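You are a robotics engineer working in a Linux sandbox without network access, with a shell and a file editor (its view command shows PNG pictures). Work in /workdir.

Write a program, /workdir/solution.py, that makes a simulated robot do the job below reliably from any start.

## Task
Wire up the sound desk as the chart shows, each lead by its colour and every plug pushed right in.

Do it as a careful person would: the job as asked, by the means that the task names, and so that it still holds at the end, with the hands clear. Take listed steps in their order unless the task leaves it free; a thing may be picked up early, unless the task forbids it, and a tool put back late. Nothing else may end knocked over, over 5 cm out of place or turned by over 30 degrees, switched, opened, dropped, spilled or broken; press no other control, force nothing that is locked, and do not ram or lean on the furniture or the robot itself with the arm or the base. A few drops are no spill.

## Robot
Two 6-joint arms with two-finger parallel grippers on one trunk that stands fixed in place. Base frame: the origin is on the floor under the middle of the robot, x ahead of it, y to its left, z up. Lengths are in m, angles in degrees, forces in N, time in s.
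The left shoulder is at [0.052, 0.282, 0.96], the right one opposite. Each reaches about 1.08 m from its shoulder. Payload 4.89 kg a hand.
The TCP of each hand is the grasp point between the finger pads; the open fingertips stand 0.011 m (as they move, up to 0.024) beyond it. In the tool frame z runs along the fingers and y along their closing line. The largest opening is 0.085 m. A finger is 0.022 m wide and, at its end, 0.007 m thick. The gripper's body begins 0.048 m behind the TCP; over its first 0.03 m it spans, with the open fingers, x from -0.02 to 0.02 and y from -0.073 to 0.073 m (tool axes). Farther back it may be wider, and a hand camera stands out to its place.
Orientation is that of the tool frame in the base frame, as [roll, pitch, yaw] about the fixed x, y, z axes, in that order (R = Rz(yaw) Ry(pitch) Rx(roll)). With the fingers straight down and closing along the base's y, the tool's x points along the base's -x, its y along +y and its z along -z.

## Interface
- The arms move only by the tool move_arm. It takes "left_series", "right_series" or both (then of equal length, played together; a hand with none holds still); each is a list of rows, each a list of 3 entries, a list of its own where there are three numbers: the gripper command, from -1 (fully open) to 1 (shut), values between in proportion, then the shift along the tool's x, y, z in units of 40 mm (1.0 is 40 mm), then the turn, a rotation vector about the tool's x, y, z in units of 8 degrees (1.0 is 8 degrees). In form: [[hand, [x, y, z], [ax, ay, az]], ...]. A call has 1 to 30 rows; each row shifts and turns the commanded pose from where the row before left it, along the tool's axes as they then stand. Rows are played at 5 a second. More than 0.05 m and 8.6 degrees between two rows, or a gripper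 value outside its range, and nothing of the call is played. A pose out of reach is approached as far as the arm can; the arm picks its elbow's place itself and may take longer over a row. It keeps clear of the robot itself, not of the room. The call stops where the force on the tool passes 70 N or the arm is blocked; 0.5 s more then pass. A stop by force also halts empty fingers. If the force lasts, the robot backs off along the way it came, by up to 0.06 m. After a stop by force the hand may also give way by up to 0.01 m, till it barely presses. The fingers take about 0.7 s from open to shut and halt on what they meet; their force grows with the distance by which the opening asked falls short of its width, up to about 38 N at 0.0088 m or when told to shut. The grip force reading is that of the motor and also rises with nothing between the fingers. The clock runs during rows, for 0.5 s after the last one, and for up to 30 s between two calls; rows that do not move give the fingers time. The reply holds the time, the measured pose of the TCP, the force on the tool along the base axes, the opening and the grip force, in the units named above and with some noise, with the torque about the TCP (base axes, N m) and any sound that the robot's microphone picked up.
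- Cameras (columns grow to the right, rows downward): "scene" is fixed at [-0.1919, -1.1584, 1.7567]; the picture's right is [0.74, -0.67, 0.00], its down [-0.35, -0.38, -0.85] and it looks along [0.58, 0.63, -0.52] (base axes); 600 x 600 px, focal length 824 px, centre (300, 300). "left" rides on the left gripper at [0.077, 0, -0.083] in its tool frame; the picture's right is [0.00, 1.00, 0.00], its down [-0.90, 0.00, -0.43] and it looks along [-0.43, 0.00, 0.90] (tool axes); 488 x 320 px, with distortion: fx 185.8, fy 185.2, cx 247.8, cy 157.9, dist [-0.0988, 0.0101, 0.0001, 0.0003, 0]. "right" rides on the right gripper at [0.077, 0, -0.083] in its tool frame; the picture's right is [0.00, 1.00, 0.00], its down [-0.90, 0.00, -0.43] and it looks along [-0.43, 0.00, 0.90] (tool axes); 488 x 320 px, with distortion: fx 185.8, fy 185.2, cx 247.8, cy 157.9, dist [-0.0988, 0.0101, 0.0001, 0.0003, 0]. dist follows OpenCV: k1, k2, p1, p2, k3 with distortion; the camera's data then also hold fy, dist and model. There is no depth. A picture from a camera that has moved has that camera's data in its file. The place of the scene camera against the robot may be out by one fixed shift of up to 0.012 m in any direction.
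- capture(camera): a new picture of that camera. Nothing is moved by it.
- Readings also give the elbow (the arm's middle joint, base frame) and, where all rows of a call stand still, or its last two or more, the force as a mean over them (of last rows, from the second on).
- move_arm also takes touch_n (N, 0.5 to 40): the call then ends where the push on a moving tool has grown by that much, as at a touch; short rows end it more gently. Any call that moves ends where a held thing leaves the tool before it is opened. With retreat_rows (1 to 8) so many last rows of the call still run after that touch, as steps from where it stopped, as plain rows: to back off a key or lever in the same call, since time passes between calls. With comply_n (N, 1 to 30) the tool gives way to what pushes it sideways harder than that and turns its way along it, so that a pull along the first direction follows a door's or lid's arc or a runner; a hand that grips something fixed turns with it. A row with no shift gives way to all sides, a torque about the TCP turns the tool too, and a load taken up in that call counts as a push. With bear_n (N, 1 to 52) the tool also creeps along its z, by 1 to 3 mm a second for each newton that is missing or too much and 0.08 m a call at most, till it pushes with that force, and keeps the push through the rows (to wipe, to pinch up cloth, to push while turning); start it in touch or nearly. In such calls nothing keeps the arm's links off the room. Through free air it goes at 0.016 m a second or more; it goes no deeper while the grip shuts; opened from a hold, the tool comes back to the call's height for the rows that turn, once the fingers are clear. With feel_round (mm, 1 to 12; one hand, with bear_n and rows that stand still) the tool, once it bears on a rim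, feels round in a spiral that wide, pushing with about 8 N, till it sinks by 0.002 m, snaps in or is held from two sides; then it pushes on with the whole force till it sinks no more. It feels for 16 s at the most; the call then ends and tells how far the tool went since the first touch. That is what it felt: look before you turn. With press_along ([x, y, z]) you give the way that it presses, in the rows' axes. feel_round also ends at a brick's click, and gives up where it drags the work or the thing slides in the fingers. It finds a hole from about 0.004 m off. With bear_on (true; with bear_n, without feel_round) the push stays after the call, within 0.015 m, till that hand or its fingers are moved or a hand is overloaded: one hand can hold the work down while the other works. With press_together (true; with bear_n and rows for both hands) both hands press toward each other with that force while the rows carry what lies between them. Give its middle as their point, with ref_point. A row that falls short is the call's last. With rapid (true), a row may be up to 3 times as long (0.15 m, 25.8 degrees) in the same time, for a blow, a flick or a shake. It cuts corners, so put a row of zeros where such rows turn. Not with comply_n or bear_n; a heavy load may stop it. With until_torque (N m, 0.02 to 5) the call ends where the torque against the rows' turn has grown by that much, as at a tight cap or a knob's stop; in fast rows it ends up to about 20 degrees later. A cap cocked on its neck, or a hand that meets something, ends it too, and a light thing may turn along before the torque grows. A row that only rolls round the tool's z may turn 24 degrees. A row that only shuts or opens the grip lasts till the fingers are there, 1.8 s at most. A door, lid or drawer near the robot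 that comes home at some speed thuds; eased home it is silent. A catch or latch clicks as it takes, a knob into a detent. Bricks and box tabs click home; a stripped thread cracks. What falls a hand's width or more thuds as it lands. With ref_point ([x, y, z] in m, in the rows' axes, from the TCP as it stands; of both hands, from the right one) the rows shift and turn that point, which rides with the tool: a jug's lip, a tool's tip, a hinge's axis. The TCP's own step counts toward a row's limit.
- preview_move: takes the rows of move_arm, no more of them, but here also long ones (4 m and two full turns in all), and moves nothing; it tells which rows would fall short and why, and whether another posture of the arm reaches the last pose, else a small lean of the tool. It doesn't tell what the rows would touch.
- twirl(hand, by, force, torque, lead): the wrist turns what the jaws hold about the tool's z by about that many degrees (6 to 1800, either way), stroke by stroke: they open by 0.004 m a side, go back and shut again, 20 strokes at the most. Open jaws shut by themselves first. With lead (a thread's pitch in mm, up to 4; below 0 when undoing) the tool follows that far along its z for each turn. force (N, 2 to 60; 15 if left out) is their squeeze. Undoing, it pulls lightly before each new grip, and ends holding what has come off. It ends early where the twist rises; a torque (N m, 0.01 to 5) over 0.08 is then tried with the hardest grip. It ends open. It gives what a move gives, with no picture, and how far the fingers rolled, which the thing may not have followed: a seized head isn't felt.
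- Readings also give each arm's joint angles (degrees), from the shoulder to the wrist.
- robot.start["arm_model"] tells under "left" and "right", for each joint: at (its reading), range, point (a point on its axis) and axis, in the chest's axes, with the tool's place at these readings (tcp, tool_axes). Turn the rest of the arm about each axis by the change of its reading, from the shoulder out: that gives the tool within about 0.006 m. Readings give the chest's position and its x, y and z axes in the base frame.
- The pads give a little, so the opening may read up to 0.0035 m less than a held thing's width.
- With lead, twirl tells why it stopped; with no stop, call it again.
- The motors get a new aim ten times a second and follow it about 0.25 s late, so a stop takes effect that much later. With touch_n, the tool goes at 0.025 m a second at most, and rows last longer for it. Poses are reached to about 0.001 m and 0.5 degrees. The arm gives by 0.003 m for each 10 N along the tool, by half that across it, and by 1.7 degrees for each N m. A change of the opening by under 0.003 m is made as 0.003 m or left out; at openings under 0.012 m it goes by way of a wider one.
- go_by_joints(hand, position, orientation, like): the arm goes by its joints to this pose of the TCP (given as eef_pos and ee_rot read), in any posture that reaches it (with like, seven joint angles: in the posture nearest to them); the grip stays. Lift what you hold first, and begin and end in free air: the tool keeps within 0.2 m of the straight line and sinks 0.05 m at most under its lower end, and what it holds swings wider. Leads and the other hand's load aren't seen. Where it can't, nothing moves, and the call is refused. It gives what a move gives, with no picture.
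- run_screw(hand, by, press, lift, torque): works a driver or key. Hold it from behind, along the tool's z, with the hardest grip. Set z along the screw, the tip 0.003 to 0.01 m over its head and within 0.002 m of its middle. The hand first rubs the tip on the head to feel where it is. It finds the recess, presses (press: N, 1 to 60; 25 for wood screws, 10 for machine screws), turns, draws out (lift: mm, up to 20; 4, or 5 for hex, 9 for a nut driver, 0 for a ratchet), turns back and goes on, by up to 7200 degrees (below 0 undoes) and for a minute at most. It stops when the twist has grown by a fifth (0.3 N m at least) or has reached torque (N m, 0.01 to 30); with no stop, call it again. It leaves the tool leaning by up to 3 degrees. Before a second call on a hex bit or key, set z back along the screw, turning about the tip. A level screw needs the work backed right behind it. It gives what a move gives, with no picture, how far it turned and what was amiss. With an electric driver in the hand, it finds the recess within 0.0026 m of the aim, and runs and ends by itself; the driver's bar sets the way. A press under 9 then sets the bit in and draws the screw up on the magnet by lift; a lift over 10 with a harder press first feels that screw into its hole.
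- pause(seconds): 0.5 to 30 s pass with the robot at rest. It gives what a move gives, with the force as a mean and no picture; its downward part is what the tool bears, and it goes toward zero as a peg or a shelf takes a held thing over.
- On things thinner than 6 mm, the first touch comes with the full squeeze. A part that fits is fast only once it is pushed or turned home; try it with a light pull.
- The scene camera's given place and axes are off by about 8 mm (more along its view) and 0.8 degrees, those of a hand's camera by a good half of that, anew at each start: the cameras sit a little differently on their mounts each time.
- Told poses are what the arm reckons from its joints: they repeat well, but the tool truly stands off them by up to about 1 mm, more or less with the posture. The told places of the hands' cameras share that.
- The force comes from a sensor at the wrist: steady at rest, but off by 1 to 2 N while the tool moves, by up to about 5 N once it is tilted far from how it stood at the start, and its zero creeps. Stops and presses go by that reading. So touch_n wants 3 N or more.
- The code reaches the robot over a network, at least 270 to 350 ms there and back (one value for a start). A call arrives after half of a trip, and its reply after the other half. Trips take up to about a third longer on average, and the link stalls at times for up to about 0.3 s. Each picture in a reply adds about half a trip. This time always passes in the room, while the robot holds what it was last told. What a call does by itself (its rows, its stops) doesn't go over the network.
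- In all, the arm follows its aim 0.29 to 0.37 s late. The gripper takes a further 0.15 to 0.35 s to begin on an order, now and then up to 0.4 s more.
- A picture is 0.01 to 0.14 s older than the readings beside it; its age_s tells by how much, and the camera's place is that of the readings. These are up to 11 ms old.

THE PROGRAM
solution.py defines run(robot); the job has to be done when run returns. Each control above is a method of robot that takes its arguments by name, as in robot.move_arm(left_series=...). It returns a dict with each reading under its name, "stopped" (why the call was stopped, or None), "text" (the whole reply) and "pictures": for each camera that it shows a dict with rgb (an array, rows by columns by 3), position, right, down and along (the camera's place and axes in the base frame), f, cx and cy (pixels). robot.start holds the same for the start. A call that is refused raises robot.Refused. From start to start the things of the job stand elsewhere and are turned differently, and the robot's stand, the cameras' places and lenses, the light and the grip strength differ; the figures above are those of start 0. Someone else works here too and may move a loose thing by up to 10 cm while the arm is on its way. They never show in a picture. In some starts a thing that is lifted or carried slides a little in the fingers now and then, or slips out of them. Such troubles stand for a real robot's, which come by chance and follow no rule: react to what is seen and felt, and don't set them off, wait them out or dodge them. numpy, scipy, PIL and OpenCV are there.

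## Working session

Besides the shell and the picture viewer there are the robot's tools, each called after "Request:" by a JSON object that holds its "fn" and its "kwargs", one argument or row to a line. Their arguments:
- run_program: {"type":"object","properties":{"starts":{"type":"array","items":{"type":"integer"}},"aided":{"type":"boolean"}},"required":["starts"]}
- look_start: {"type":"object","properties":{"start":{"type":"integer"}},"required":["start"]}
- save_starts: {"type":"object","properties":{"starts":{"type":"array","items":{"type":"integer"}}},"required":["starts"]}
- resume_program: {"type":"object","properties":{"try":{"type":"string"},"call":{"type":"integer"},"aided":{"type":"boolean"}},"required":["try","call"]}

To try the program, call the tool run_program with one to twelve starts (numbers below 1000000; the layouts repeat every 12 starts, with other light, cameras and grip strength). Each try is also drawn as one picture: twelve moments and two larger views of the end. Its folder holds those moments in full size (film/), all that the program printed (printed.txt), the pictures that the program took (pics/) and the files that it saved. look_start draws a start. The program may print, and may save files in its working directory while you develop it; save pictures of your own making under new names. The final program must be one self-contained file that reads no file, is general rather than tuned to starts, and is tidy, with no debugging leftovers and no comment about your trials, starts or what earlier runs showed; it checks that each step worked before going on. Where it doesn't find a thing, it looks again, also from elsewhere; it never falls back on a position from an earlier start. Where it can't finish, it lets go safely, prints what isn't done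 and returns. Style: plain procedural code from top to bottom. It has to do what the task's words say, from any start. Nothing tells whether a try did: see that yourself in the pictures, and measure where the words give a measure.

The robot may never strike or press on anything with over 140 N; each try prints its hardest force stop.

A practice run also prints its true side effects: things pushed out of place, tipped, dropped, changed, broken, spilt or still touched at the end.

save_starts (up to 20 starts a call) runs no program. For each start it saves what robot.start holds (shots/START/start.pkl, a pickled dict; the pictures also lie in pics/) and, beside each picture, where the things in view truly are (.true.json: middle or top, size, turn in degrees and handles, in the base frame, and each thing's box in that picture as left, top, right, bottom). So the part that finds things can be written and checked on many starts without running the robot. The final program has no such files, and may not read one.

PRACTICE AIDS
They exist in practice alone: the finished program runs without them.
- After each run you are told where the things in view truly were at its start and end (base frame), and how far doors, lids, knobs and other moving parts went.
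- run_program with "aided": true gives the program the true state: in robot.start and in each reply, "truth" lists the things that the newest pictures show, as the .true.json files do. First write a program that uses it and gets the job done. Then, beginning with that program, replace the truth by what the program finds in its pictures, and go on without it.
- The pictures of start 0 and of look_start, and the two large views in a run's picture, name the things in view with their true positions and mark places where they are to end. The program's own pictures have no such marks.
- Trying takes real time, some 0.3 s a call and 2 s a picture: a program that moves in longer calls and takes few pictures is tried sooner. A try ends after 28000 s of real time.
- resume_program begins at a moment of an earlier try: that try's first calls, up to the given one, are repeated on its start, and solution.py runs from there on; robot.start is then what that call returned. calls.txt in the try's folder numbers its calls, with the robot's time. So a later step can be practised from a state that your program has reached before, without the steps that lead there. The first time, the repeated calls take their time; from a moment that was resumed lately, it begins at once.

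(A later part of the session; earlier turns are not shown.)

Request:
{"fn": "run_program", "kwargs": {
  "starts": [31,32,34,24,26,33],
  "aided": true
}}

```text
start 31: the program ran to its end; ended at 488 s after 271 calls; force stops 0; side effects: none; picture: runs/022_start31/film.png
truly, at the start (base frame, m): yellow lead middle [0.791, -0.287, 0.743]; yellow plug middle [0.789, -0.094, 0.747], turned 1.0 degrees; yellow plug middle [0.791, -0.48, 0.747], turned 180.0 degrees; green lead middle [0.688, 0.13, 0.743]; green plug middle [0.71, 0.322, 0.747], turned -4.0 degrees; green plug middle [0.665, -0.061, 0.747], turned 133.0 degrees; blue lead middle [0.845, 0.252, 0.743]; blue plug middle [0.867, 0.444, 0.747], turned 166.0 degrees; blue plug middle [0.844, 0.059, 0.747], turned 5.0 degrees; red lead middle [0.727, -0.217, 0.743]; red plug middle [0.717, -0.024, 0.747], turned 3.0 degrees; red plug middle [0.735, -0.409, 0.747], turned -178.0 degrees; purple lead middle [0.804, 0.092, 0.743]; purple plug middle [0.779, 0.283, 0.747], turned 7.0 degrees; purple plug middle [0.83, -0.1, 0.747], turned -174.0 degrees; wireless receiver middle [0.92, 0.23, 0.802], turned -90.0 degrees
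truly, at the end (base frame, m): yellow lead middle [0.791, -0.287, 0.743]; yellow plug middle [0.789, -0.094, 0.747], turned 1.0 degrees; yellow plug middle [0.791, -0.48, 0.747], turned 180.0 degrees; green lead middle [0.688, 0.13, 0.743]; green plug middle [0.71, 0.322, 0.747], turned -4.0 degrees; green plug middle [0.665, -0.061, 0.747], turned 133.0 degrees; blue lead middle [0.845, 0.252, 0.743]; blue plug middle [0.867, 0.444, 0.747], turned 166.0 degrees; blue plug middle [0.844, 0.059, 0.747], turned 5.0 degrees; red lead middle [0.727, -0.217, 0.743]; red plug middle [0.717, -0.024, 0.747], turned 3.0 degrees; red plug middle [0.735, -0.409, 0.747], turned -178.0 degrees; purple lead middle [0.804, 0.092, 0.743]; purple plug middle [0.779, 0.283, 0.747], turned 7.0 degrees; purple plug middle [0.83, -0.1, 0.747], turned -174.0 degrees
Setback: the chart cannot be read
Setback: the chart cannot be read
Setback: the chart cannot be read
Setback: the chart cannot be read
Setback: the chart cannot be read
Setback: the chart cannot be read
Setback: the chart cannot be read
Setback: the chart cannot be read
Setback: the chart cannot be read
Setback: the chart cannot be read
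Setback: the chart cannot be read
Setback: the chart cannot be read
Setback: the chart cannot be read
Setback: the chart cannot be read
Setback: the chart cannot be read
Not done: RECEIVER OUT, JINGLES OUT, MIXER MIC, MIXER LINE, MIXER LEFT, MIXER RIGHT, RECORDER LEFT, RECORDER RIGHT, RECORDER MONITOR, SPEAKER INPUT
seated 0 steps 0 clock 488.3

start 32: the program ran to its end; ended at 1040 s after 546 calls; force stops 0; side effects: none; picture: runs/022_start32/film.png
truly, at the start (base frame, m): yellow lead middle [0.818, -0.272, 0.743]; yellow plug middle [0.819, -0.079, 0.747], turned 0.0 degrees; yellow plug middle [0.816, -0.465, 0.747], turned 179.0 degrees; green lead middle [0.68, 0.196, 0.743]; green plug middle [0.681, 0.389, 0.747], turned 3.0 degrees; green plug middle [0.679, 0.003, 0.747], turned 139.0 degrees; blue lead middle [0.837, 0.213, 0.743]; blue plug middle [0.857, 0.405, 0.747], turned 174.0 degrees; blue plug middle [0.818, 0.021, 0.747], turned -5.0 degrees; red lead middle [0.714, -0.301, 0.743]; red plug middle [0.755, -0.113, 0.747], turned -12.0 degrees; red plug middle [0.672, -0.49, 0.747], turned 167.0 degrees; purple lead middle [0.747, 0.268, 0.743]; purple plug middle [0.718, 0.459, 0.747], turned 9.0 degrees; purple plug middle [0.773, 0.077, 0.747], turned -172.0 degrees; wireless receiver middle [0.921, 0.24, 0.802], turned -90.0 degrees
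truly, at the end (base frame, m): yellow lead middle [0.758, 0.167, 0.76]; yellow plug middle [0.861, 0.239, 0.774], turned -91.0 degrees; yellow plug middle [0.861, 0.082, 0.774], turned -95.0 degrees; green lead middle [0.756, 0.087, 0.757]; green plug middle [0.861, 0.152, 0.774], turned -90.0 degrees; green plug middle [0.861, 0.04, 0.774], turned 93.0 degrees; blue lead middle [0.754, -0.061, 0.76]; blue plug middle [0.861, -0.105, 0.774], turned 91.0 degrees; blue plug middle [0.861, -0.002, 0.774], turned 89.0 degrees; red lead middle [0.755, -0.088, 0.757]; red plug middle [0.861, -0.147, 0.774], turned 83.0 degrees; red plug middle [0.861, -0.044, 0.774], turned -92.0 degrees; purple lead middle [0.753, -0.234, 0.759]; purple plug middle [0.861, -0.189, 0.774], turned -88.0 degrees; purple plug middle [0.861, -0.263, 0.774], turned -90.0 degrees
All plugs are in.
seated 10 steps 12 clock 1039.8

start 34: the program ran to its end; ended at 1067 s after 563 calls; force stops 0; side effects: none; picture: runs/022_start34/film.png
truly, at the start (base frame, m): yellow lead middle [0.821, -0.163, 0.743]; yellow plug middle [0.786, 0.027, 0.747], turned 11.0 degrees; yellow plug middle [0.853, -0.353, 0.747], turned -171.0 degrees; green lead middle [0.614, 0.224, 0.743]; green plug middle [0.605, 0.417, 0.747], turned 6.0 degrees; green plug middle [0.623, 0.032, 0.747], turned 142.0 degrees; blue lead middle [0.847, 0.328, 0.743]; blue plug middle [0.892, 0.516, 0.747], turned 167.0 degrees; blue plug middle [0.807, 0.139, 0.747], turned -12.0 degrees; red lead middle [0.685, -0.171, 0.743]; red plug middle [0.707, 0.021, 0.747], turned -6.0 degrees; red plug middle [0.662, -0.362, 0.747], turned 173.0 degrees; purple lead middle [0.79, 0.349, 0.743];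 purple plug middle [0.823, 0.539, 0.747], turned -10.0 degrees; purple plug middle [0.754, 0.159, 0.747], turned 169.0 degrees; wireless receiver middle [0.92, 0.33, 0.802], turned -90.0 degrees
truly, at the end (base frame, m): yellow lead middle [0.757, 0.262, 0.761]; yellow plug middle [0.861, 0.182, 0.774], turned 87.0 degrees; yellow plug middle [0.861, 0.33, 0.774], turned 88.0 degrees; green lead middle [0.755, 0.189, 0.758]; green plug middle [0.861, 0.14, 0.774], turned -83.0 degrees; green plug middle [0.861, 0.252, 0.774], turned 93.0 degrees; blue lead middle [0.755, 0.039, 0.759]; blue plug middle [0.861, 0.098, 0.774], turned 89.0 degrees; blue plug middle [0.861, -0.005, 0.774], turned -92.0 degrees; red lead middle [0.755, 0.012, 0.758]; red plug middle [0.861, -0.047, 0.774], turned 86.0 degrees; red plug middle [0.861, 0.056, 0.774], turned -92.0 degrees; purple lead middle [0.754, -0.133, 0.758]; purple plug middle [0.861, -0.163, 0.774], turned -91.0 degrees; purple plug middle [0.861, -0.089, 0.774], turned -90.0 degrees
! 736.3 push_home  stopped in row 1 (right hand): the held thing left the tool; the commanded pose is now the measured one
All plugs are in.
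seated 10 steps 12 clock 1066.4

start 24: the program ran to its end; ended at 1047 s after 566 calls; force stops 0; side effects: none; picture: runs/022_start24/film.png
truly, at the start (base frame, m): yellow lead middle [0.846, -0.263, 0.743]; yellow plug middle [0.831, -0.071, 0.747], turned 5.0 degrees; yellow plug middle [0.858, -0.456, 0.747], turned -177.0 degrees; green lead middle [0.661, 0.204, 0.743]; green plug middle [0.692, 0.394, 0.747], turned -6.0 degrees; green plug middle [0.631, 0.013, 0.747], turned 130.0 degrees; blue lead middle [0.809, 0.229, 0.745]; blue plug middle [0.818, 0.422, 0.747], turned 173.0 degrees; blue plug middle [0.804, 0.036, 0.747], turned -8.0 degrees; red lead middle [0.664, -0.15, 0.743]; red plug middle [0.668, 0.043, 0.747], turned -1.0 degrees; red plug middle [0.659, -0.343, 0.747], turned 178.0 degrees; purple lead middle [0.806, 0.206, 0.743]; purple plug middle [0.864, 0.389, 0.747], turned -17.0 degrees; purple plug middle [0.748, 0.023, 0.747], turned 165.0 degrees; studio speaker middle [0.918, -0.267, 0.808], turned -94.0 degrees
truly, at the end (base frame, m): yellow lead middle [0.759, 0.169, 0.76]; yellow plug middle [0.861, 0.241, 0.774], turned -91.0 degrees; yellow plug middle [0.861, 0.082, 0.774], turned -93.0 degrees; green lead middle [0.756, 0.087, 0.757]; green plug middle [0.861, 0.152, 0.774], turned -90.0 degrees; green plug middle [0.861, 0.04, 0.774], turned -99.0 degrees; blue lead middle [0.754, -0.062, 0.761]; blue plug middle [0.861, -0.105, 0.774], turned 90.0 degrees; blue plug middle [0.861, -0.002, 0.774], turned 90.0 degrees; red lead middle [0.755, -0.088, 0.758]; red plug middle [0.861, -0.147, 0.774], turned 86.0 degrees; red plug middle [0.861, -0.044, 0.774], turned -92.0 degrees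; purple lead middle [0.754, -0.236, 0.758]; purple plug middle [0.861, -0.27, 0.774], turned 90.0 degrees; purple plug middle [0.861, -0.189, 0.774], turned 86.0 degrees
! 716.0 press  stopped in row 1 (left hand): the held thing left the tool; the commanded pose is now the measured one
All plugs are in.
seated 10 steps 12 clock 1047.3

start 26: the program ran to its end; ended at 1052 s after 570 calls; force stops 0; side effects: none; picture: runs/022_start26/film.png
truly, at the start (base frame, m): yellow lead middle [0.856, -0.325, 0.747]; yellow plug middle [0.796, -0.145, 0.747], turned 0.0 degrees; yellow plug middle [0.897, -0.51, 0.747], turned -172.0 degrees; green lead middle [0.721, 0.209, 0.743]; green plug middle [0.724, 0.397, 0.747], turned -170.0 degrees; green plug middle [0.683, 0.022, 0.747], turned -7.0 degrees; blue lead middle [0.841, 0.177, 0.743]; blue plug middle [0.844, 0.37, 0.747], turned 179.0 degrees; blue plug middle [0.84, -0.016, 0.747], turned 0.0 degrees; red lead middle [0.657, -0.234, 0.743]; red plug middle [0.629, -0.042, 0.747], turned 8.0 degrees; red plug middle [0.682, -0.425, 0.747], turned -173.0 degrees; purple lead middle [0.707, 0.21, 0.745]; purple plug middle [0.68, 0.402, 0.747], turned -175.0 degrees; purple plug middle [0.745, 0.021, 0.747], turned 13.0 degrees; studio speaker middle [0.901, -0.265, 0.81], turned -87.0 degrees
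truly, at the end (base frame, m): yellow lead middle [0.759, 0.174, 0.762]; yellow plug middle [0.861, 0.246, 0.774], turned -92.0 degrees; yellow plug middle [0.861, 0.082, 0.774], turned -91.0 degrees; green lead middle [0.755, 0.087, 0.758]; green plug middle [0.861, 0.04, 0.774], turned 87.0 degrees; green plug middle [0.861, 0.152, 0.774], turned 90.0 degrees; blue lead middle [0.754, -0.062, 0.76]; blue plug middle [0.861, -0.105, 0.774], turned 89.0 degrees; blue plug middle [0.861, -0.002, 0.774], turned 90.0 degrees; red lead middle [0.754, -0.087, 0.758]; red plug middle [0.861, -0.044, 0.774], turned -88.0 degrees; red plug middle [0.861, -0.147, 0.774], turned -91.0 degrees; purple lead middle [0.753, -0.254, 0.758]; purple plug middle [0.861, -0.189, 0.774], turned -87.0 degrees; purple plug middle [0.857, -0.294, 0.774], turned -83.0 degrees
! 799.2 press  stopped in row 1 (left hand): the held thing left the tool; the commanded pose is now the measured one
All plugs are in.
seated 10 steps 12 clock 1051.9

start 33: the program ran to its end; ended at 1042 s after 554 calls; force stops 0; side effects: none; picture: runs/022_start33/film.png
truly, at the start (base frame, m): yellow lead middle [0.821, -0.317, 0.743]; yellow plug middle [0.805, -0.124, 0.747], turned 5.0 degrees; yellow plug middle [0.835, -0.509, 0.747], turned -176.0 degrees; green lead middle [0.622, 0.176, 0.743]; green plug middle [0.634, 0.369, 0.747], turned 0.0 degrees; green plug middle [0.61, -0.017, 0.747], turned 136.0 degrees; blue lead middle [0.818, 0.159, 0.743]; blue plug middle [0.822, 0.352, 0.747], turned 178.0 degrees; blue plug middle [0.816, -0.034, 0.747], turned 0.0 degrees; red lead middle [0.738, -0.272, 0.743]; red plug middle [0.71, -0.08, 0.747], turned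 9.0 degrees; red plug middle [0.764, -0.463, 0.747], turned -173.0 degrees; purple lead middle [0.841, 0.252, 0.743]; purple plug middle [0.849, 0.445, 0.747], turned -2.0 degrees; purple plug middle [0.833, 0.059, 0.747], turned 177.0 degrees; studio speaker middle [0.92, -0.263, 0.808], turned -90.0 degrees
truly, at the end (base frame, m): yellow lead middle [0.758, 0.165, 0.76]; yellow plug middle [0.861, 0.235, 0.774], turned -91.0 degrees; yellow plug middle [0.861, 0.082, 0.774], turned 104.0 degrees; green lead middle [0.756, 0.087, 0.757]; green plug middle [0.861, 0.153, 0.774], turned -90.0 degrees; green plug middle [0.861, 0.04, 0.774], turned 102.0 degrees; blue lead middle [0.754, -0.063, 0.76]; blue plug middle [0.861, -0.105, 0.774], turned 87.0 degrees; blue plug middle [0.861, -0.002, 0.774], turned 90.0 degrees; red lead middle [0.754, -0.088, 0.758]; red plug middle [0.861, -0.044, 0.774], turned -89.0 degrees; red plug middle [0.861, -0.147, 0.774], turned -90.0 degrees; purple lead middle [0.754, -0.239, 0.758]; purple plug middle [0.861, -0.189, 0.774], turned -89.0 degrees; purple plug middle [0.861, -0.263, 0.774], turned -89.0 degrees
All plugs are in.
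seated 10 steps 12 clock 1042.0
```

```bash
cd /workdir && cat src/d_boxes.py
```

```text
# ---------------------------------------------------------------- boxes and chart
# A box's place is [x, y, z, heading, roll]: the middle of its face at socket height, the
# way in which a plug goes in, and how far its left side is raised.

def on_face(place, left, up=0.0, deep=0.0):
    """Points given along a box's face, above its sockets and into the box."""
    axes = Rotation.from_euler("ZX", place[3:], degrees=True).as_matrix()
    return place[:3] + np.stack(np.broadcast_arrays(deep, left, up), -1) @ axes.T


def socket_at(job, socket):
    box, index = SOCKETS[socket]
    return on_face(job["places"][box], BOXES[box][4][index][3] / 1000)


def box_corners(job, box):
    half, height = BOXES[box][2] / 2000, BOXES[box][3] / 1000
    corners = corners_of((-half, half), (-SOCKET_HEIGHT, height - SOCKET_HEIGHT), (0, BOX_DEPTH))
    return on_face(job["places"][box], *corners.T)


def box_gap(job, points):
    """Distance from each point to the nearest box."""
    gaps = []
    for place, (_, _, width, height, _) in zip(job["places"], BOXES):
        half = np.array([BOX_DEPTH, width / 1000, height / 1000]) / 2
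        local = (points - place[:3]) @ Rotation.from_euler("z", place[3], degrees=True).as_matrix()
        beyond = abs(local - [half[0], 0, half[2] - SOCKET_HEIGHT]) - half
        gaps.append(np.linalg.norm(np.maximum(beyond, 0), axis=-1))
    return np.min(gaps, axis=0)


def socket_name(socket):
    box, index = SOCKETS[socket]
    return "%s %s" % (BOXES[box][0], BOXES[box][4][index][0])


def lettering(box):
    """For each word on the box's face: a grid of places on the face, and the ink on them."""
    name, name_width, _, _, labels = BOXES[box]
    words = [(name, name_width, 9.6, 0, -NAME_BELOW_SOCKET)]
    words += [label + (LABEL_ABOVE_SOCKET,) for label in labels]
    patches = []
    for text, width, height, left, up in words:
        ink = np.zeros((160, 1100), np.uint8)
        cv2.putText(ink, text, (20, 120), cv2.FONT_HERSHEY_SIMPLEX, 4, 255, 17, cv2.LINE_AA)
        x, y, w, h = cv2.boundingRect(ink)
        ink = cv2.resize(ink[y:y + h, x:x + w], (round(width * 10), round(height * 10)))
        ink = cv2.GaussianBlur(np.pad(ink, 20).astype(np.float32), (0, 0), 7)
        lefts, ups = np.meshgrid(*[(count - 1) / 2e4 - np.arange(count) / 1e4
                                   for count in ink.shape[::-1]])
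        sign = -1 if name == "JINGLES" else 1
        patches.append([part[2::7, 2::7] for part in (lefts + left / 1000, ups + up, sign * ink)])
    return patches


def standard(values):
    values = values - values.mean()
    return values / (np.linalg.norm(values) + 1e-6)


def grey_of(view):
    """Brightness, with not-a-number where the fingers are."""
    return np.where(unhidden(view) > 0, view["rgb"].mean(2), np.nan).astype(np.float32)


def row_of_faces(points):
    """Place of the upright plane that holds most of the points: the boxes' lettering."""
    best = []
    for heading in np.arange(-15, 15, 0.5):
        depth = points @ direction(heading)
        near = abs(depth[:, None] - depth[::5]) < 0.002
        best.append((near.sum(0).max(), heading, points[near[:, near.sum(0).argmax()]]))
    _, heading, inside = max(best, key=lambda entry: entry[0])
    labels = np.percentile(inside[:, 2], 60)
    return np.r_[inside[:, :2].mean(0), labels - LABEL_ABOVE_SOCKET, heading, 0]


def search_box(views, box, around, span, depths):
    """The most likely places of a box's lettering, up to a span beside a given place."""
    patches, cell = lettering(box), 0.0007
    rise, reach = 14, round(span / cell)
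    lefts, ups = np.meshgrid((reach + 140 - np.arange(2 * reach + 281)) * cell,
                             (rise + 40 - np.arange(2 * rise + 90)) * cell)
    greys = [np.nan_to_num(grey_of(view), nan=80) for view in views]
    scores = np.zeros((len(depths), 2 * rise + 1, 2 * reach + 1))
    for score, deep in zip(scores, depths):
        grid = on_face(around, lefts, ups, deep)
        flats = [sample(view, grey, grid) for view, grey in zip(views, greys)]
        for word_lefts, word_ups, ink in patches:
            row, column = 40 - round(word_ups[0, 0] / cell), 140 - round(word_lefts[0, 0] / cell)
            part = np.s_[row:row + 2 * rise + len(ink), column:column + 2 * reach + ink.shape[1]]
            matches = [cv2.matchTemplate(flat[part], ink, cv2.TM_CCOEFF_NORMED) for flat in flats]
            score += np.sort(matches, axis=0)[-2:].mean(0)
    guesses = []
    for _ in range(3):
        layer, row, column = np.unravel_index(scores.argmax(), scores.shape)
        point = on_face(around, (reach - column) * cell, (rise - row) * cell, depths[layer])
        guesses.append(np.r_[point, around[3:]])
        scores[:, :, max(column - 6, 0):column + 7] = -9
    return guesses


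def fit_box(views, box, guess):
    """Refine a box's place on its lettering; returns how well that matches, and the place."""
    words, patches = [], lettering(box)
    for view in views:
        grey = grey_of(view)
        for lefts, ups, ink in patches:
            points = on_face(guess, lefts, ups)
            distance = np.linalg.norm(points.mean((0, 1)) - view["eye"])
            if distance < 0.35 and sample(view, grey, points).min() > 0:
                words.append((view, np.nan_to_num(grey), lefts, ups, standard(ink), distance ** -3))
    if len(words) < 2:
        return 0.0, guess
    units = np.array([0.001, 0.001, 0.001, 2, 1])

    def match(change):
        place = guess + change * units
        matches = [(standard(sample(view, grey, on_face(place, lefts, ups))) * ink).sum()
                   for view, grey, lefts, ups, ink, _ in words]
        return np.average(np.maximum(matches, 0) ** 3, weights=[word[-1] for word in words])

    first = max(([deep, 0, up, turn, 0] for deep in (-2, 0, 2) for up in (-2, -1, 0, 1, 2)
                 for turn in (-2, 0, 2)), key=match)
    best = minimize(lambda change: -match(change), first, method="Nelder-Mead", options={
        "initial_simplex": first + np.eye(6, 5), "xatol": 0.05, "fatol": 1e-4, "maxfev": 400})
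    return np.cbrt(-best.fun), guess + best.x * units


def locate_box(views, box, around, span, depths, least):
    """The box's place if the views show it near another place, else None."""
    fits = [fit_box(views, box, guess) for guess in search_box(views, box, around, span, depths)]
    match, place = max(fits, key=lambda fit: fit[0])
    return place if match > least else None


def colour_maps(rgb, white):
    """For each lead colour, how fully each pixel shows it, from 0 to 1."""
    smooth = cv2.GaussianBlur(rgb.astype(np.float32), (0, 0), 0.5) / np.float32(white)
    hue, _, value = cv2.split(cv2.cvtColor(smooth, cv2.COLOR_RGB2HSV))
    strength = np.clip(((value - smooth.min(2)) / (value + 0.1) - 0.1) / 0.3, 0, 1)
    return {colour: strength * np.clip((21 - abs(wrap(hue - own))) / 7, 0, 1)
            for colour, own in HUES.items()}


def read_chart(job, views, points):
    """The lead colour of each socket, from where the chart's lines run down side by side."""
    middle = job["places"][2]
    behind = points[((points - middle[:3]) @ direction(middle[3]) > BOX_DEPTH + 0.02)
                    & (points[:, 2] > middle[2] + 0.02)]
    if len(behind) < 20:
        return None
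    terms = np.c_[np.ones(len(behind)), behind[:, 1:] - np.median(behind[:, 1:], axis=0)]
    plane = least_squares(lambda plane: terms @ plane - behind[:, 0],
                          [np.median(behind[:, 0]), 0, 0.5], loss="cauchy", f_scale=0.003).x
    ys, zs = np.meshgrid(np.arange(0.28, -0.28, -0.001), np.arange(-0.13, 0.13, 0.002))
    grid = np.stack([plane[0] + plane[1] * ys + plane[2] * zs, ys, zs], -1)
    grid[..., 1:] += np.median(behind[:, 1:], axis=0)
    colours, votes = list(HUES), []
    for view in views:
        middle_of_card = sample(view, view["rgb"], grid[30:-30, 180:-180]).reshape(-1, 3)
        white = np.median(middle_of_card[np.argsort(middle_of_card.min(1))[-3000:]], axis=0)
        maps = colour_maps(view["rgb"], white)
        flat = np.stack([sample(view, maps[colour] * unhidden(view), grid) for colour in colours])
        for row in np.moveaxis(flat, 1, 0):
            ends = np.flatnonzero(np.diff(np.r_[0, row.max(0) > 0.35, 0])).reshape(-1, 2)
            lines = [colours[row[:, a:b].sum(1).argmax()] for a, b in ends if 2 <= b - a <= 12]
            if sorted(lines) == sorted(colours * 2):
                votes.append(tuple(lines))
    reading = max(votes, key=votes.count, default=None)
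    return reading if votes.count(reading) >= 4 else None
```

```bash
cd /workdir && cat rd.py dev.py dbg.py build.sh lg.sh show.py; ls runs | tail -30
```

```text
from dev import *
def load(run):
    D=pickle.load(open(f'/workdir/runs/{run}/data.pkl','rb'))
    for d in D:
        if d[0]=='view':
            d[2]['rgb']=cv2.imdecode(d[2]['rgb'],1)
    return D
import glob,pickle,os,time
for f in sorted(glob.glob('/workdir/src/*.py')): exec(compile(open(f).read(),f,'exec'))
np.set_printoptions(linewidth=200,suppress=True,precision=2)
class Fake:
    def capture(self,camera): return {'pictures':{camera:self.p}}
def replay(run,job=None):
    job=job or dict(mount={}); job['robot']=Fake(); V=[]
    for h,st,p,tag,truth in pickle.load(open(f'/workdir/runs/{run}/log.pkl','rb')):
        job['robot'].p=p; job['reading']=st; v=snap(job,h); v['tag']=tag; v['truth']=truth; V.append(v)
    return job,V


# ======== debug wrapper (not part of the final program)
import pickle, time, traceback
np.set_printoptions(linewidth=200, suppress=True, precision=3)
_LOG = open("log.txt", "w"); _DATA = []; _J = {}
def _log(*a):
    r = _J.get("job", {}).get("reading", {})
    print("%6.1f" % r.get("clock", 0), *a, file=_LOG, flush=True)
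def _state(job): return {k: (list(v) if isinstance(v, list) else dict(v) if isinstance(v, dict) else v) for k, v in job.items() if k not in ("robot", "reading")}
class _Rob:
    def __init__(s, r): s.r = r; s.start = r.start; s.calls = 0
    def __getattr__(s, n): return getattr(s.r, n)
    def move_arm(s, **k):
        s.calls += 1; r = s.r.move_arm(**k); _J["heard"] = _J.get("heard", "") + "".join(re.findall("heard:.*", r["text"])); return r
    def capture(s, camera):
        s.calls += 1; r = s.r.capture(camera=camera); _J["truth"] = r.get("truth"); return r
_snap = snap
def snap(job, hand):
    v = _snap(job, hand); v["truth"] = _J["truth"]; v["call"] = job["robot"].calls
    _DATA.append(("view", _J.get("where"), dict(v, rgb=cv2.imencode(".png", v["rgb"])[1]), _state(job)))
    return v
_move = move
def move(job, paths, step=0.04, rest=0, **o):
    _J["job"] = job
    _J["heard"] = ""; s = _move(job, paths, step, rest, **o); r = job["reading"]; job["heard"] = _J["heard"]
    for h in list(paths)[:1]:
        p = pose_of(job, h); e = (p - paths[h][-1]) if len(paths[h]) else np.zeros(6)
        _log("  #%d" % job["robot"].calls, _J.get("where"), h[0], (p[:3] * 1000).round(1), p[3:].round(1), "err", (e[:3] * 1000).round(1), "F", r[h + "_contact_force"], "M", r[h + "_moment"][1], "w", r[h + "_width"], o or "", job["heard"], (s or "")[:90])
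        if "thud" in job["heard"] or (s and "touch_n" not in o): print("!", r["clock"], _J.get("where"), job["heard"], (s or "")[:120])
    return s
def _wrap(name, after=None):
    f = globals()[name]
    def g(*a, **k):
        old = _J.get("where"); _J["where"] = name; t = time.process_time()
        try:
            r = f(*a, **k)
        except RuntimeError as e:
            _log("FAIL", name, e); raise
        finally:
            _J["where"] = old
        if after: after(a, r, time.process_time() - t)
        return r
    globals()[name] = g
def _chosen(a, s, t):
    _log("STEP", s and {k: (v.round(3).tolist() if isinstance(v, np.ndarray) else round(float(v), 2) if isinstance(v, float) else v) for k, v in s.items()}, "cpu %.1f" % t)
    _DATA.append(("step", None, s and dict(s), _state(a[0])))
    if a[0]["troubles"] >= _J.get("fails", 6): raise SystemExit
    if _J.get("stop") and len(a[0]["seated"]) >= _J["stop"]: raise SystemExit
for _n in ("survey", "look_down", "back_up", "pick_up", "lay_out", "hoist", "doubtful_sockets", "put_down", "start_plug", "work_in", "push_home", "let_go", "take_step", "secure"): _wrap(_n)
_wrap("choose_step", _chosen)
_wrap("look_at_box", lambda a, r, t: _log("BOX", a[2], a[0]["places"][a[2]] * [1000, 1000, 1000, 1, 1], "cpu %.1f" % t))
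_wrap("fit_box", lambda a, r, t: _J.get("where") == "look_at_box" and _log("    fit %.2f" % r[0]))
_wrap("press", lambda a, r, t: _log("PRESS", "%.0f N" % r[0], r[1], "short %.1f" % (1000 * short_of(a[0], a[1], a[2]))))
_wrap("plug_standout", lambda a, r, t: _log("STANDOUT", a[2], r))
_carry = carry
def carry(job, hand, waypoints, step=0.025):
    _carry(job, hand, waypoints, step)
    if False:
        snap(job, hand); p = pose_of(job, hand)[:3]
        _log("HANG", [((np.array(t["centre"]) - [p[0], p[1], .74]).round(3), t["tilt"]) for t in _J["truth"] if t["name"] == job["uppermost"] + " plug"])
_run = run
def run(robot):
    try: _run(_Rob(robot))
    except SystemExit: pass
    except Exception: print(traceback.format_exc()[-900:])
    finally:
        j = _J["job"]; print("seated", len(j["seated"]), "steps", sum(d[0] == "step" for d in _DATA), "clock", j["reading"]["clock"])
        pickle.dump(_DATA, open("data.pkl", "wb"))
#!/bin/bash
# build.sh [dbg [extra.py]]
cd /workdir; cat src/*.py > solution.py
[ "$1" = dbg ] && cat dbg.py $2 >> solution.py
python -c "import ast;ast.parse(open('solution.py').read())"; wc -l solution.py
#!/bin/bash
# short log of a run
for r in "$@"; do echo "== $r"; python /workdir/lg.py $r; done
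# show.py run call... -> montage of logged views (upside down corrected)
import sys,pickle,cv2,numpy as np
D=pickle.load(open(f'/workdir/runs/{sys.argv[1]}/data.pkl','rb')); V=[d for d in D if d[0]=='view']
if len(sys.argv)==2: print([(d[2]['call'],d[1],d[2]['hand'][0]) for d in V]); sys.exit()
ims=[]
for c in sys.argv[2:]:
    d=min(V,key=lambda d:abs(d[2]['call']-int(c))); im=cv2.imdecode(d[2]['rgb'],1)[::-1,::-1,::-1].copy()
    cv2.putText(im,f"{d[2]['call']} {d[1]} {d[2]['hand']}",(3,14),0,0.5,(0,255,255),1); ims.append(im)
n=min(3,len(ims)) if len(ims)!=4 else 2
while len(ims)%n: ims.append(ims[0]*0)
cv2.imwrite('/workdir/v/a.png',np.vstack([np.hstack(ims[i:i+n]) for i in range(0,len(ims),n)]))
009_start21
009_start22
009_start23
010_start13
011_start13
012_start13
012_start14
013_start13
014_start13
015_start12
015_start14
015_start21
015_start23
016_start23
017_start23
018_start12
019_start12
020_start13
020_start15
020_start16
020_start17
020_start18
020_start23
021_start17
022_start24
022_start26
022_start31
022_start32
022_start33
022_start34
```

```bash
cd /workdir && cat src/a_head.py src/b_motion.py src/c_camera.py
```

```text
"""Wire up the sound desk as its chart shows.

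The hand cameras are calibrated, the boxes are found by their lettering and the chart is
read. Then, one plug at a time: look at the table, choose the easiest next step (plug a plug
in, or first move it to where it can be gripped), do it and check it.
"""
import re
from itertools import permutations, product

import cv2
import numpy as np
from scipy.ndimage import map_coordinates
from scipy.optimize import least_squares, minimize
from scipy.spatial import cKDTree
from scipy.spatial.transform import Rotation

SIDE = {"left": 1, "right": -1}
OPEN = 0.085

# The boxes in the chart's order, sizes in mm: name and its printed width, the box's width and
# height, and for each socket its label, the label's width and height and its offset to the left.
BOXES = [
    ("RECEIVER", 57, 70, 66, [("OUT", 26.1, 9.1, 0)]),
    ("JINGLES", 58.3, 70, 68, [("OUT", 26.1, 9.1, 0)]),
    ("MIXER", 43.7, 178, 72, [("MIC", 21.7, 9.2, 63), ("LINE", 28.6, 9.2, 21),
                              ("LEFT", 32, 9.2, -21), ("RIGHT", 36.7, 8.9, -63)]),
    ("RECORDER", 77.8, 136, 72, [("LEFT", 32, 9.2, 42), ("RIGHT", 36.7, 8.9, 0),
                                 ("MONITOR", 36.4, 5.8, -42)]),
    ("SPEAKER", 65.5, 80, 136, [("INPUT", 36.4, 9.1, 0)]),
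]
SOCKETS = [(box, index) for box in range(len(BOXES)) for index in range(len(BOXES[box][4]))]
BOX_DEPTH = 0.11
SOCKET_HEIGHT = 0.034
LABEL_ABOVE_SOCKET = 0.0186
NAME_BELOW_SOCKET = 0.0226

HUES = {"red": 3, "yellow": 46, "green": 131, "blue": 220, "purple": 273}

# A plug, measured from the middle of its coloured barrel, and a lead as a chain of links.
BARREL_RADIUS = 0.007
BARREL_END = 0.015
BOOT_END = 0.024
PIN_END = 0.046
PIN = 0.03
LINK = 0.063
LINKS = 6

# Handling: the hand's tilt and opening at a grip, the least gap to other things, how a lead
# hangs from a held plug and how far its plugs lie apart when it is laid out.
GRIP_TILT = 8
GRIP_OPENING = 0.024
LEAST_ROOM = 0.003
CLOSE_LOOK_BIAS = 0.0032
HANGING_LENGTH = 0.41
HANGING_BEHIND = 0.045
LAID_LENGTH = 0.32
RIGHT_IN = 0.003

# Pushes in N: the most that a socket's detent may take, and the one that seats a plug.
DETENT_PUSH = 45
SEATING_PUSH = 15

# Where to try for a socket's hole, in mm to the left and up.
HOLE_SEARCH = [(0, 0), (0, -2), (0, 2), (0, -4), (0, 4), (2, 0), (-2, 0), (0, -6), (0, 6),
               (2, -2), (-2, -2), (2, 2), (-2, 2), (0, -8), (0, 8)]

MOST_STEPS = 60
MOST_TROUBLES = 15


# ---------------------------------------------------------------- arm geometry
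# A pose is [x, y, z, heading, tilt, lean]: the fingers point down and close across the
# heading, tilt turns them forward along it, and lean rolls the hand about it.

def axes_of(pose):
    pose = np.asarray(pose, float)
    angles = np.stack([pose[..., 3], pose[..., 5], 180 - pose[..., 4]], -1)
    return Rotation.from_euler("ZXY", angles, degrees=True).as_matrix()


def pose_of(job, hand):
    turn = Rotation.from_euler("xyz", job["reading"][hand + "_ee_rot"], degrees=True)
    heading, lean, pitch = (turn * Rotation.from_euler("y", np.pi)).as_euler("ZXY", degrees=True)
    return np.r_[job["reading"][hand + "_eef_pos"], heading, -pitch, lean]


def direction(heading):
    angle = np.radians(heading)
    return np.stack([np.cos(angle), np.sin(angle), np.zeros_like(angle)], -1)


def heading_of(vector):
    return np.degrees(np.arctan2(vector[..., 1], vector[..., 0]))


def wrap(angle):
    return (angle + 180) % 360 - 180


def moved(pose, x=0.0, y=0.0, z=0.0):
    return pose + np.array([x, y, z, 0, 0, 0])


def along(pose, distance):
    return moved(pose, *distance * direction(pose[3]))


def partner_of(hand):
    return "right" if hand == "left" else "left"


def reaches(hand, poses):
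    """Whether the arm gets to each pose with some bend left in its elbow and wrist."""
    poses = np.atleast_2d(poses)
    side, fingers = SIDE[hand], axes_of(poses)[:, :, 2]
    wrist = poses[:, :3] - 0.242 * fingers - [0.06, 0.42 * side, 0.96]
    swing = heading_of(wrist) + side * np.degrees(np.arcsin(0.134 / np.hypot(*wrist[:, :2].T)))
    offset = np.cross(fingers, direction(swing + 90))
    wrist -= 0.1 * offset / np.linalg.norm(offset, axis=1, keepdims=True)
    stretch = np.hypot((wrist * direction(swing)).sum(1), wrist[:, 2])
    return (stretch < 0.803) & (abs(poses[:, 3] - swing) < 165) & (abs(poses[:, 3]) < 172)


def fingertip(opening):
    """How far the fingertips stand beyond the TCP."""
    return 0.024 - 0.013 * (opening / OPEN) ** 2


# ---------------------------------------------------------------- moving

def between(waypoints, step):
    """Poses along the waypoints, at most one row apart."""
    poses = [np.asarray(waypoints[0], float)]
    for goal in waypoints[1:]:
        change = goal - poses[-1]
        count = max(np.linalg.norm(change[:3]) / step, np.linalg.norm(change[3:]) / 7, 1)
        poses += list(np.linspace(poses[-1], goal, int(np.ceil(count)) + 1)[1:])
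    return np.array(poses)


def move(job, paths, step=0.04, rest=0, **options):
    """Play the waypoints of one or both hands; returns why it stopped early, or None."""
    series = {}
    for hand, waypoints in paths.items():
        poses = between([pose_of(job, hand)] + list(waypoints), step)
        axes = axes_of(poses)
        series[hand] = [
            [(axes[i].T @ (poses[i + 1, :3] - poses[i, :3]) / 0.04).tolist(),
             (Rotation.from_matrix(axes[i].T @ axes[i + 1]).as_rotvec(degrees=True) / 8).tolist()]
            for i in range(len(poses) - 1)]
    count = max(len(rows) for rows in series.values()) + rest
    for first in range(0, count, 30):
        call = {}
        for hand, rows in series.items():
            rows = rows + [[[0, 0, 0], [0, 0, 0]]] * (count - len(rows))
            grip = 1 - 2 * job["opening"][hand] / OPEN
            call[hand + "_series"] = [[grip] + row for row in rows[first:first + 30]]
        job["reading"] = job["robot"].move_arm(**call, **options)
        job["clicks"] += len(re.findall("heard:.*snap", job["reading"]["text"]))
        if job["reading"]["stopped"]:
            return job["reading"]["stopped"]
    return None


def go(job, paths, **options):
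    """A move through free air, which has to arrive."""
    stopped = move(job, paths, **options)
    if stopped:
        raise RuntimeError("a move was stopped: " + stopped)
    for hand, waypoints in paths.items():
        if np.linalg.norm((pose_of(job, hand) - waypoints[-1])[:3]) > 0.008:
            raise RuntimeError("the %s hand fell short of its aim" % hand)


def set_fingers(job, hand, opening):
    """Open or shut the fingers in place; returns the width that they reach."""
    job["opening"][hand] = opening
    move(job, {hand: []}, rest=3)
    return job["reading"][hand + "_width"]


# ---------------------------------------------------------------- cameras

def snap(job, hand):
    """A picture of a hand's camera, together with the tool's pose."""
    picture = job["robot"].capture(camera=hand)["pictures"][hand]
    pose = pose_of(job, hand)
    view = {"hand": hand, "rgb": picture["rgb"], "tcp": pose[:3], "tool": axes_of(pose),
            "opening": job["reading"][hand + "_width"], "dist": np.array(picture["dist"], float),
            "lens": np.array([[picture["f"], 0, picture["cx"] - 0.5],
                              [0, picture["fy"], picture["cy"] - 0.5], [0, 0, 1]])}
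    if hand not in job["mount"]:
        axes = np.column_stack([picture["right"], picture["down"], picture["along"]])
        job["mount"][hand] = np.r_[view["tool"].T @ (picture["position"] - pose[:3]),
                                   Rotation.from_matrix(view["tool"].T @ axes).as_rotvec()]
    return mounted(view, job["mount"][hand])


def mounted(view, mount):
    """The view, with the camera at the given place and turn in the tool frame."""
    return dict(view, eye=view["tcp"] + view["tool"] @ mount[:3],
                axes=view["tool"] @ Rotation.from_rotvec(mount[3:]).as_matrix())


def project(view, points):
    local = (points - view["eye"]) @ view["axes"]
    x, y = np.moveaxis(local[..., :2] / np.maximum(local[..., 2:], 1e-3), -1, 0)
    k1, k2, p1, p2, k3 = view["dist"]
    r2 = np.minimum(x * x + y * y, 4)
    scale = 1 + r2 * (k1 + r2 * (k2 + r2 * k3))
    bent = np.stack([x * scale + 2 * p1 * x * y + p2 * (r2 + 2 * x * x),
                     y * scale + 2 * p2 * x * y + p1 * (r2 + 2 * y * y)], -1)
    return bent * np.diag(view["lens"])[:2] + view["lens"][:2, 2]


def rays_of(view, pixels):
    """Camera-frame rays through the pixels."""
    flat = cv2.undistortPointsIter(np.reshape(pixels, (-1, 1, 2)).astype(float), view["lens"],
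                                   view["dist"], None, None, (cv2.TERM_CRITERIA_COUNT, 20, 0))
    return np.c_[flat[:, 0], np.ones(len(flat))]


def sample(view, image, grid):
    """What an image of this view shows at a two-dimensional grid of points."""
    pixels = project(view, grid).astype(np.float32)
    return cv2.remap(image, pixels[..., 0], pixels[..., 1], cv2.INTER_LINEAR)


def unhidden(view):
    """Mask of the pixels that the hand's own fingers leave free."""
    mask = np.ones(view["rgb"].shape[:2], np.float32)
    half, tip = view["opening"] / 2, fingertip(view["opening"])
    for side in (1, -1):
        pad = corners_of((-0.013, 0.012), (half - 0.001, half + 0.012), (tip - 0.042, tip))
        link = np.r_[corners_of((-0.017, 0.017), (half + 0.003, half + 0.03), (tip - 0.038,)),
                     corners_of((-0.021, 0.021), (0, 0.08), (-0.085,))]
        palm = corners_of((-0.03, 0.021), (0, 0.04), (-0.09, -0.052))
        for part in (pad, link, palm):
            corners = view["tcp"] + (part * [1, side, 1]) @ view["tool"].T
            pixels = project(view, np.linspace(corners[:, None], corners[None], 5).reshape(-1, 3))
            cv2.fillConvexPoly(mask, cv2.convexHull(pixels.round().astype(np.int32)), 0)
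    return mask


def corners_of(xs, ys, zs):
    return np.array([(x, y, z) for x in xs for y in ys for z in zs])


def matched_features(views):
    """Pairs of views and the rays along which both see the same feature."""
    sift, features, pairs = cv2.SIFT_create(contrastThreshold=0.02), [], []
    for view in views:
        grey = cv2.cvtColor(view["rgb"], cv2.COLOR_RGB2GRAY)
        grey = cv2.resize(grey, None, fx=2, fy=2, interpolation=cv2.INTER_CUBIC)
        mask = cv2.resize(unhidden(view).astype(np.uint8), None, fx=2, fy=2)
        spots, looks = sift.detectAndCompute(grey, mask)
        features.append((rays_of(view, cv2.KeyPoint_convert(spots) / 2 - 0.375), looks))
    for i, (rays, looks) in enumerate(features):
        for j, (other_rays, other_looks) in enumerate(features[:i]):
            for best, second in cv2.BFMatcher().knnMatch(looks, other_looks, k=2):
                if best.distance < 0.7 * second.distance:
                    pairs.append((i, j, rays[best.queryIdx], other_rays[best.trainIdx]))
    return [np.array(column) for column in zip(*pairs)]


def triangulate(views, mount, pairs):
    """For each pair of rays: by how many pixels they miss each other, and where they meet."""
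    placed = [mounted(view, mount) for view in views]
    eyes, axes = (np.array([view[key] for view in placed]) for key in ("eye", "axes"))
    i, j, a, b = pairs
    a, b = np.einsum("nij,nj->ni", axes[i], a), np.einsum("nij,nj->ni", axes[j], b)
    base, normal = eyes[j] - eyes[i], np.cross(a, b)
    slopes = np.c_[np.einsum("nji,nj->ni", axes[i], np.cross(b, base))[:, :2],
                   np.einsum("nji,nj->ni", axes[j], np.cross(base, a))[:, :2]]
    miss = views[0]["lens"][0, 0] * (normal * base).sum(1) / np.linalg.norm(slopes, axis=1)
    depth = (np.cross(base, b) * normal).sum(1) / (normal * normal).sum(1)
    return miss, eyes[i] + a * depth[:, None], depth


def finger_misfit(view):
    """Find the edges of the open pads; returns how far a mount puts them off, in pixels."""
    grey = cv2.GaussianBlur(view["rgb"].max(2).astype(np.float32), (0, 0), 0.8)
    half, tip = view["opening"] / 2, fingertip(view["opening"])
    edges = [((0.009, half + 0.0025, tip - 0.001), (0.009, half + 0.0055, tip - 0.001), (0, 0, 1)),
             ((0.004, half + 0.0002, tip), (-0.007, half + 0.0002, tip), (0, -1, 0)),
             ((-0.011, half, tip - 0.008), (-0.011, half, tip - 0.03), (0, -1, 0))]
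    offsets, marks = np.arange(-0.007, 0.007, 0.0001), []
    for edge in np.concatenate([np.array(edges) * [1, side, 1] for side in (1, -1)]):
        first, last, outward = edge @ view["tool"].T
        line = view["tcp"] + np.linspace(first, last, 9)
        strip = sample(view, grey, line[:, None] + offsets[:, None] * outward)
        rise = np.gradient(cv2.GaussianBlur(strip, (15, 1), 0), axis=1).argmax(1)
        pixels = project(view, line + np.median(offsets[rise]) * outward)
        along = (pixels[-1] - pixels[0]) / np.linalg.norm(pixels[-1] - pixels[0])
        marks.append((line[4], pixels[4], [-along[1], along[0]]))
    points, pixels, across = (np.array(column) for column in zip(*marks))
    return lambda mount: ((project(mounted(view, mount), points) - pixels) * across).sum(1)


def calibrate(job, hand, views, finger_view):
    """Fit the camera's mount to its views and to its fingers; returns the points it saw."""
    mount = job["mount"][hand]
    pairs = matched_features(views)
    miss, _, depth = triangulate(views, mount, pairs)
    pairs = [column[(abs(miss) < 8) & (depth > 0.1) & (depth < 0.7)] for column in pairs]
    if len(pairs[0]) < 50:
        raise RuntimeError("too little is seen to calibrate the %s camera" % hand)

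    def scene_misfit(mount):
        miss = triangulate(views, mount, pairs)[0]
        return miss / np.sqrt(np.hypot(0.3, miss))

    mount = least_squares(scene_misfit, mount, loss="cauchy", x_scale=0.001).x
    fingers = finger_misfit(mounted(finger_view, mount))
    mount = least_squares(lambda mount: np.r_[scene_misfit(mount), np.repeat(fingers(mount), 40)],
                          mount, loss="cauchy", x_scale=0.001).x
    job["mount"][hand] = mount
    miss, points, _ = triangulate(views, mount, pairs)
    return points[abs(miss) < 0.6]
```

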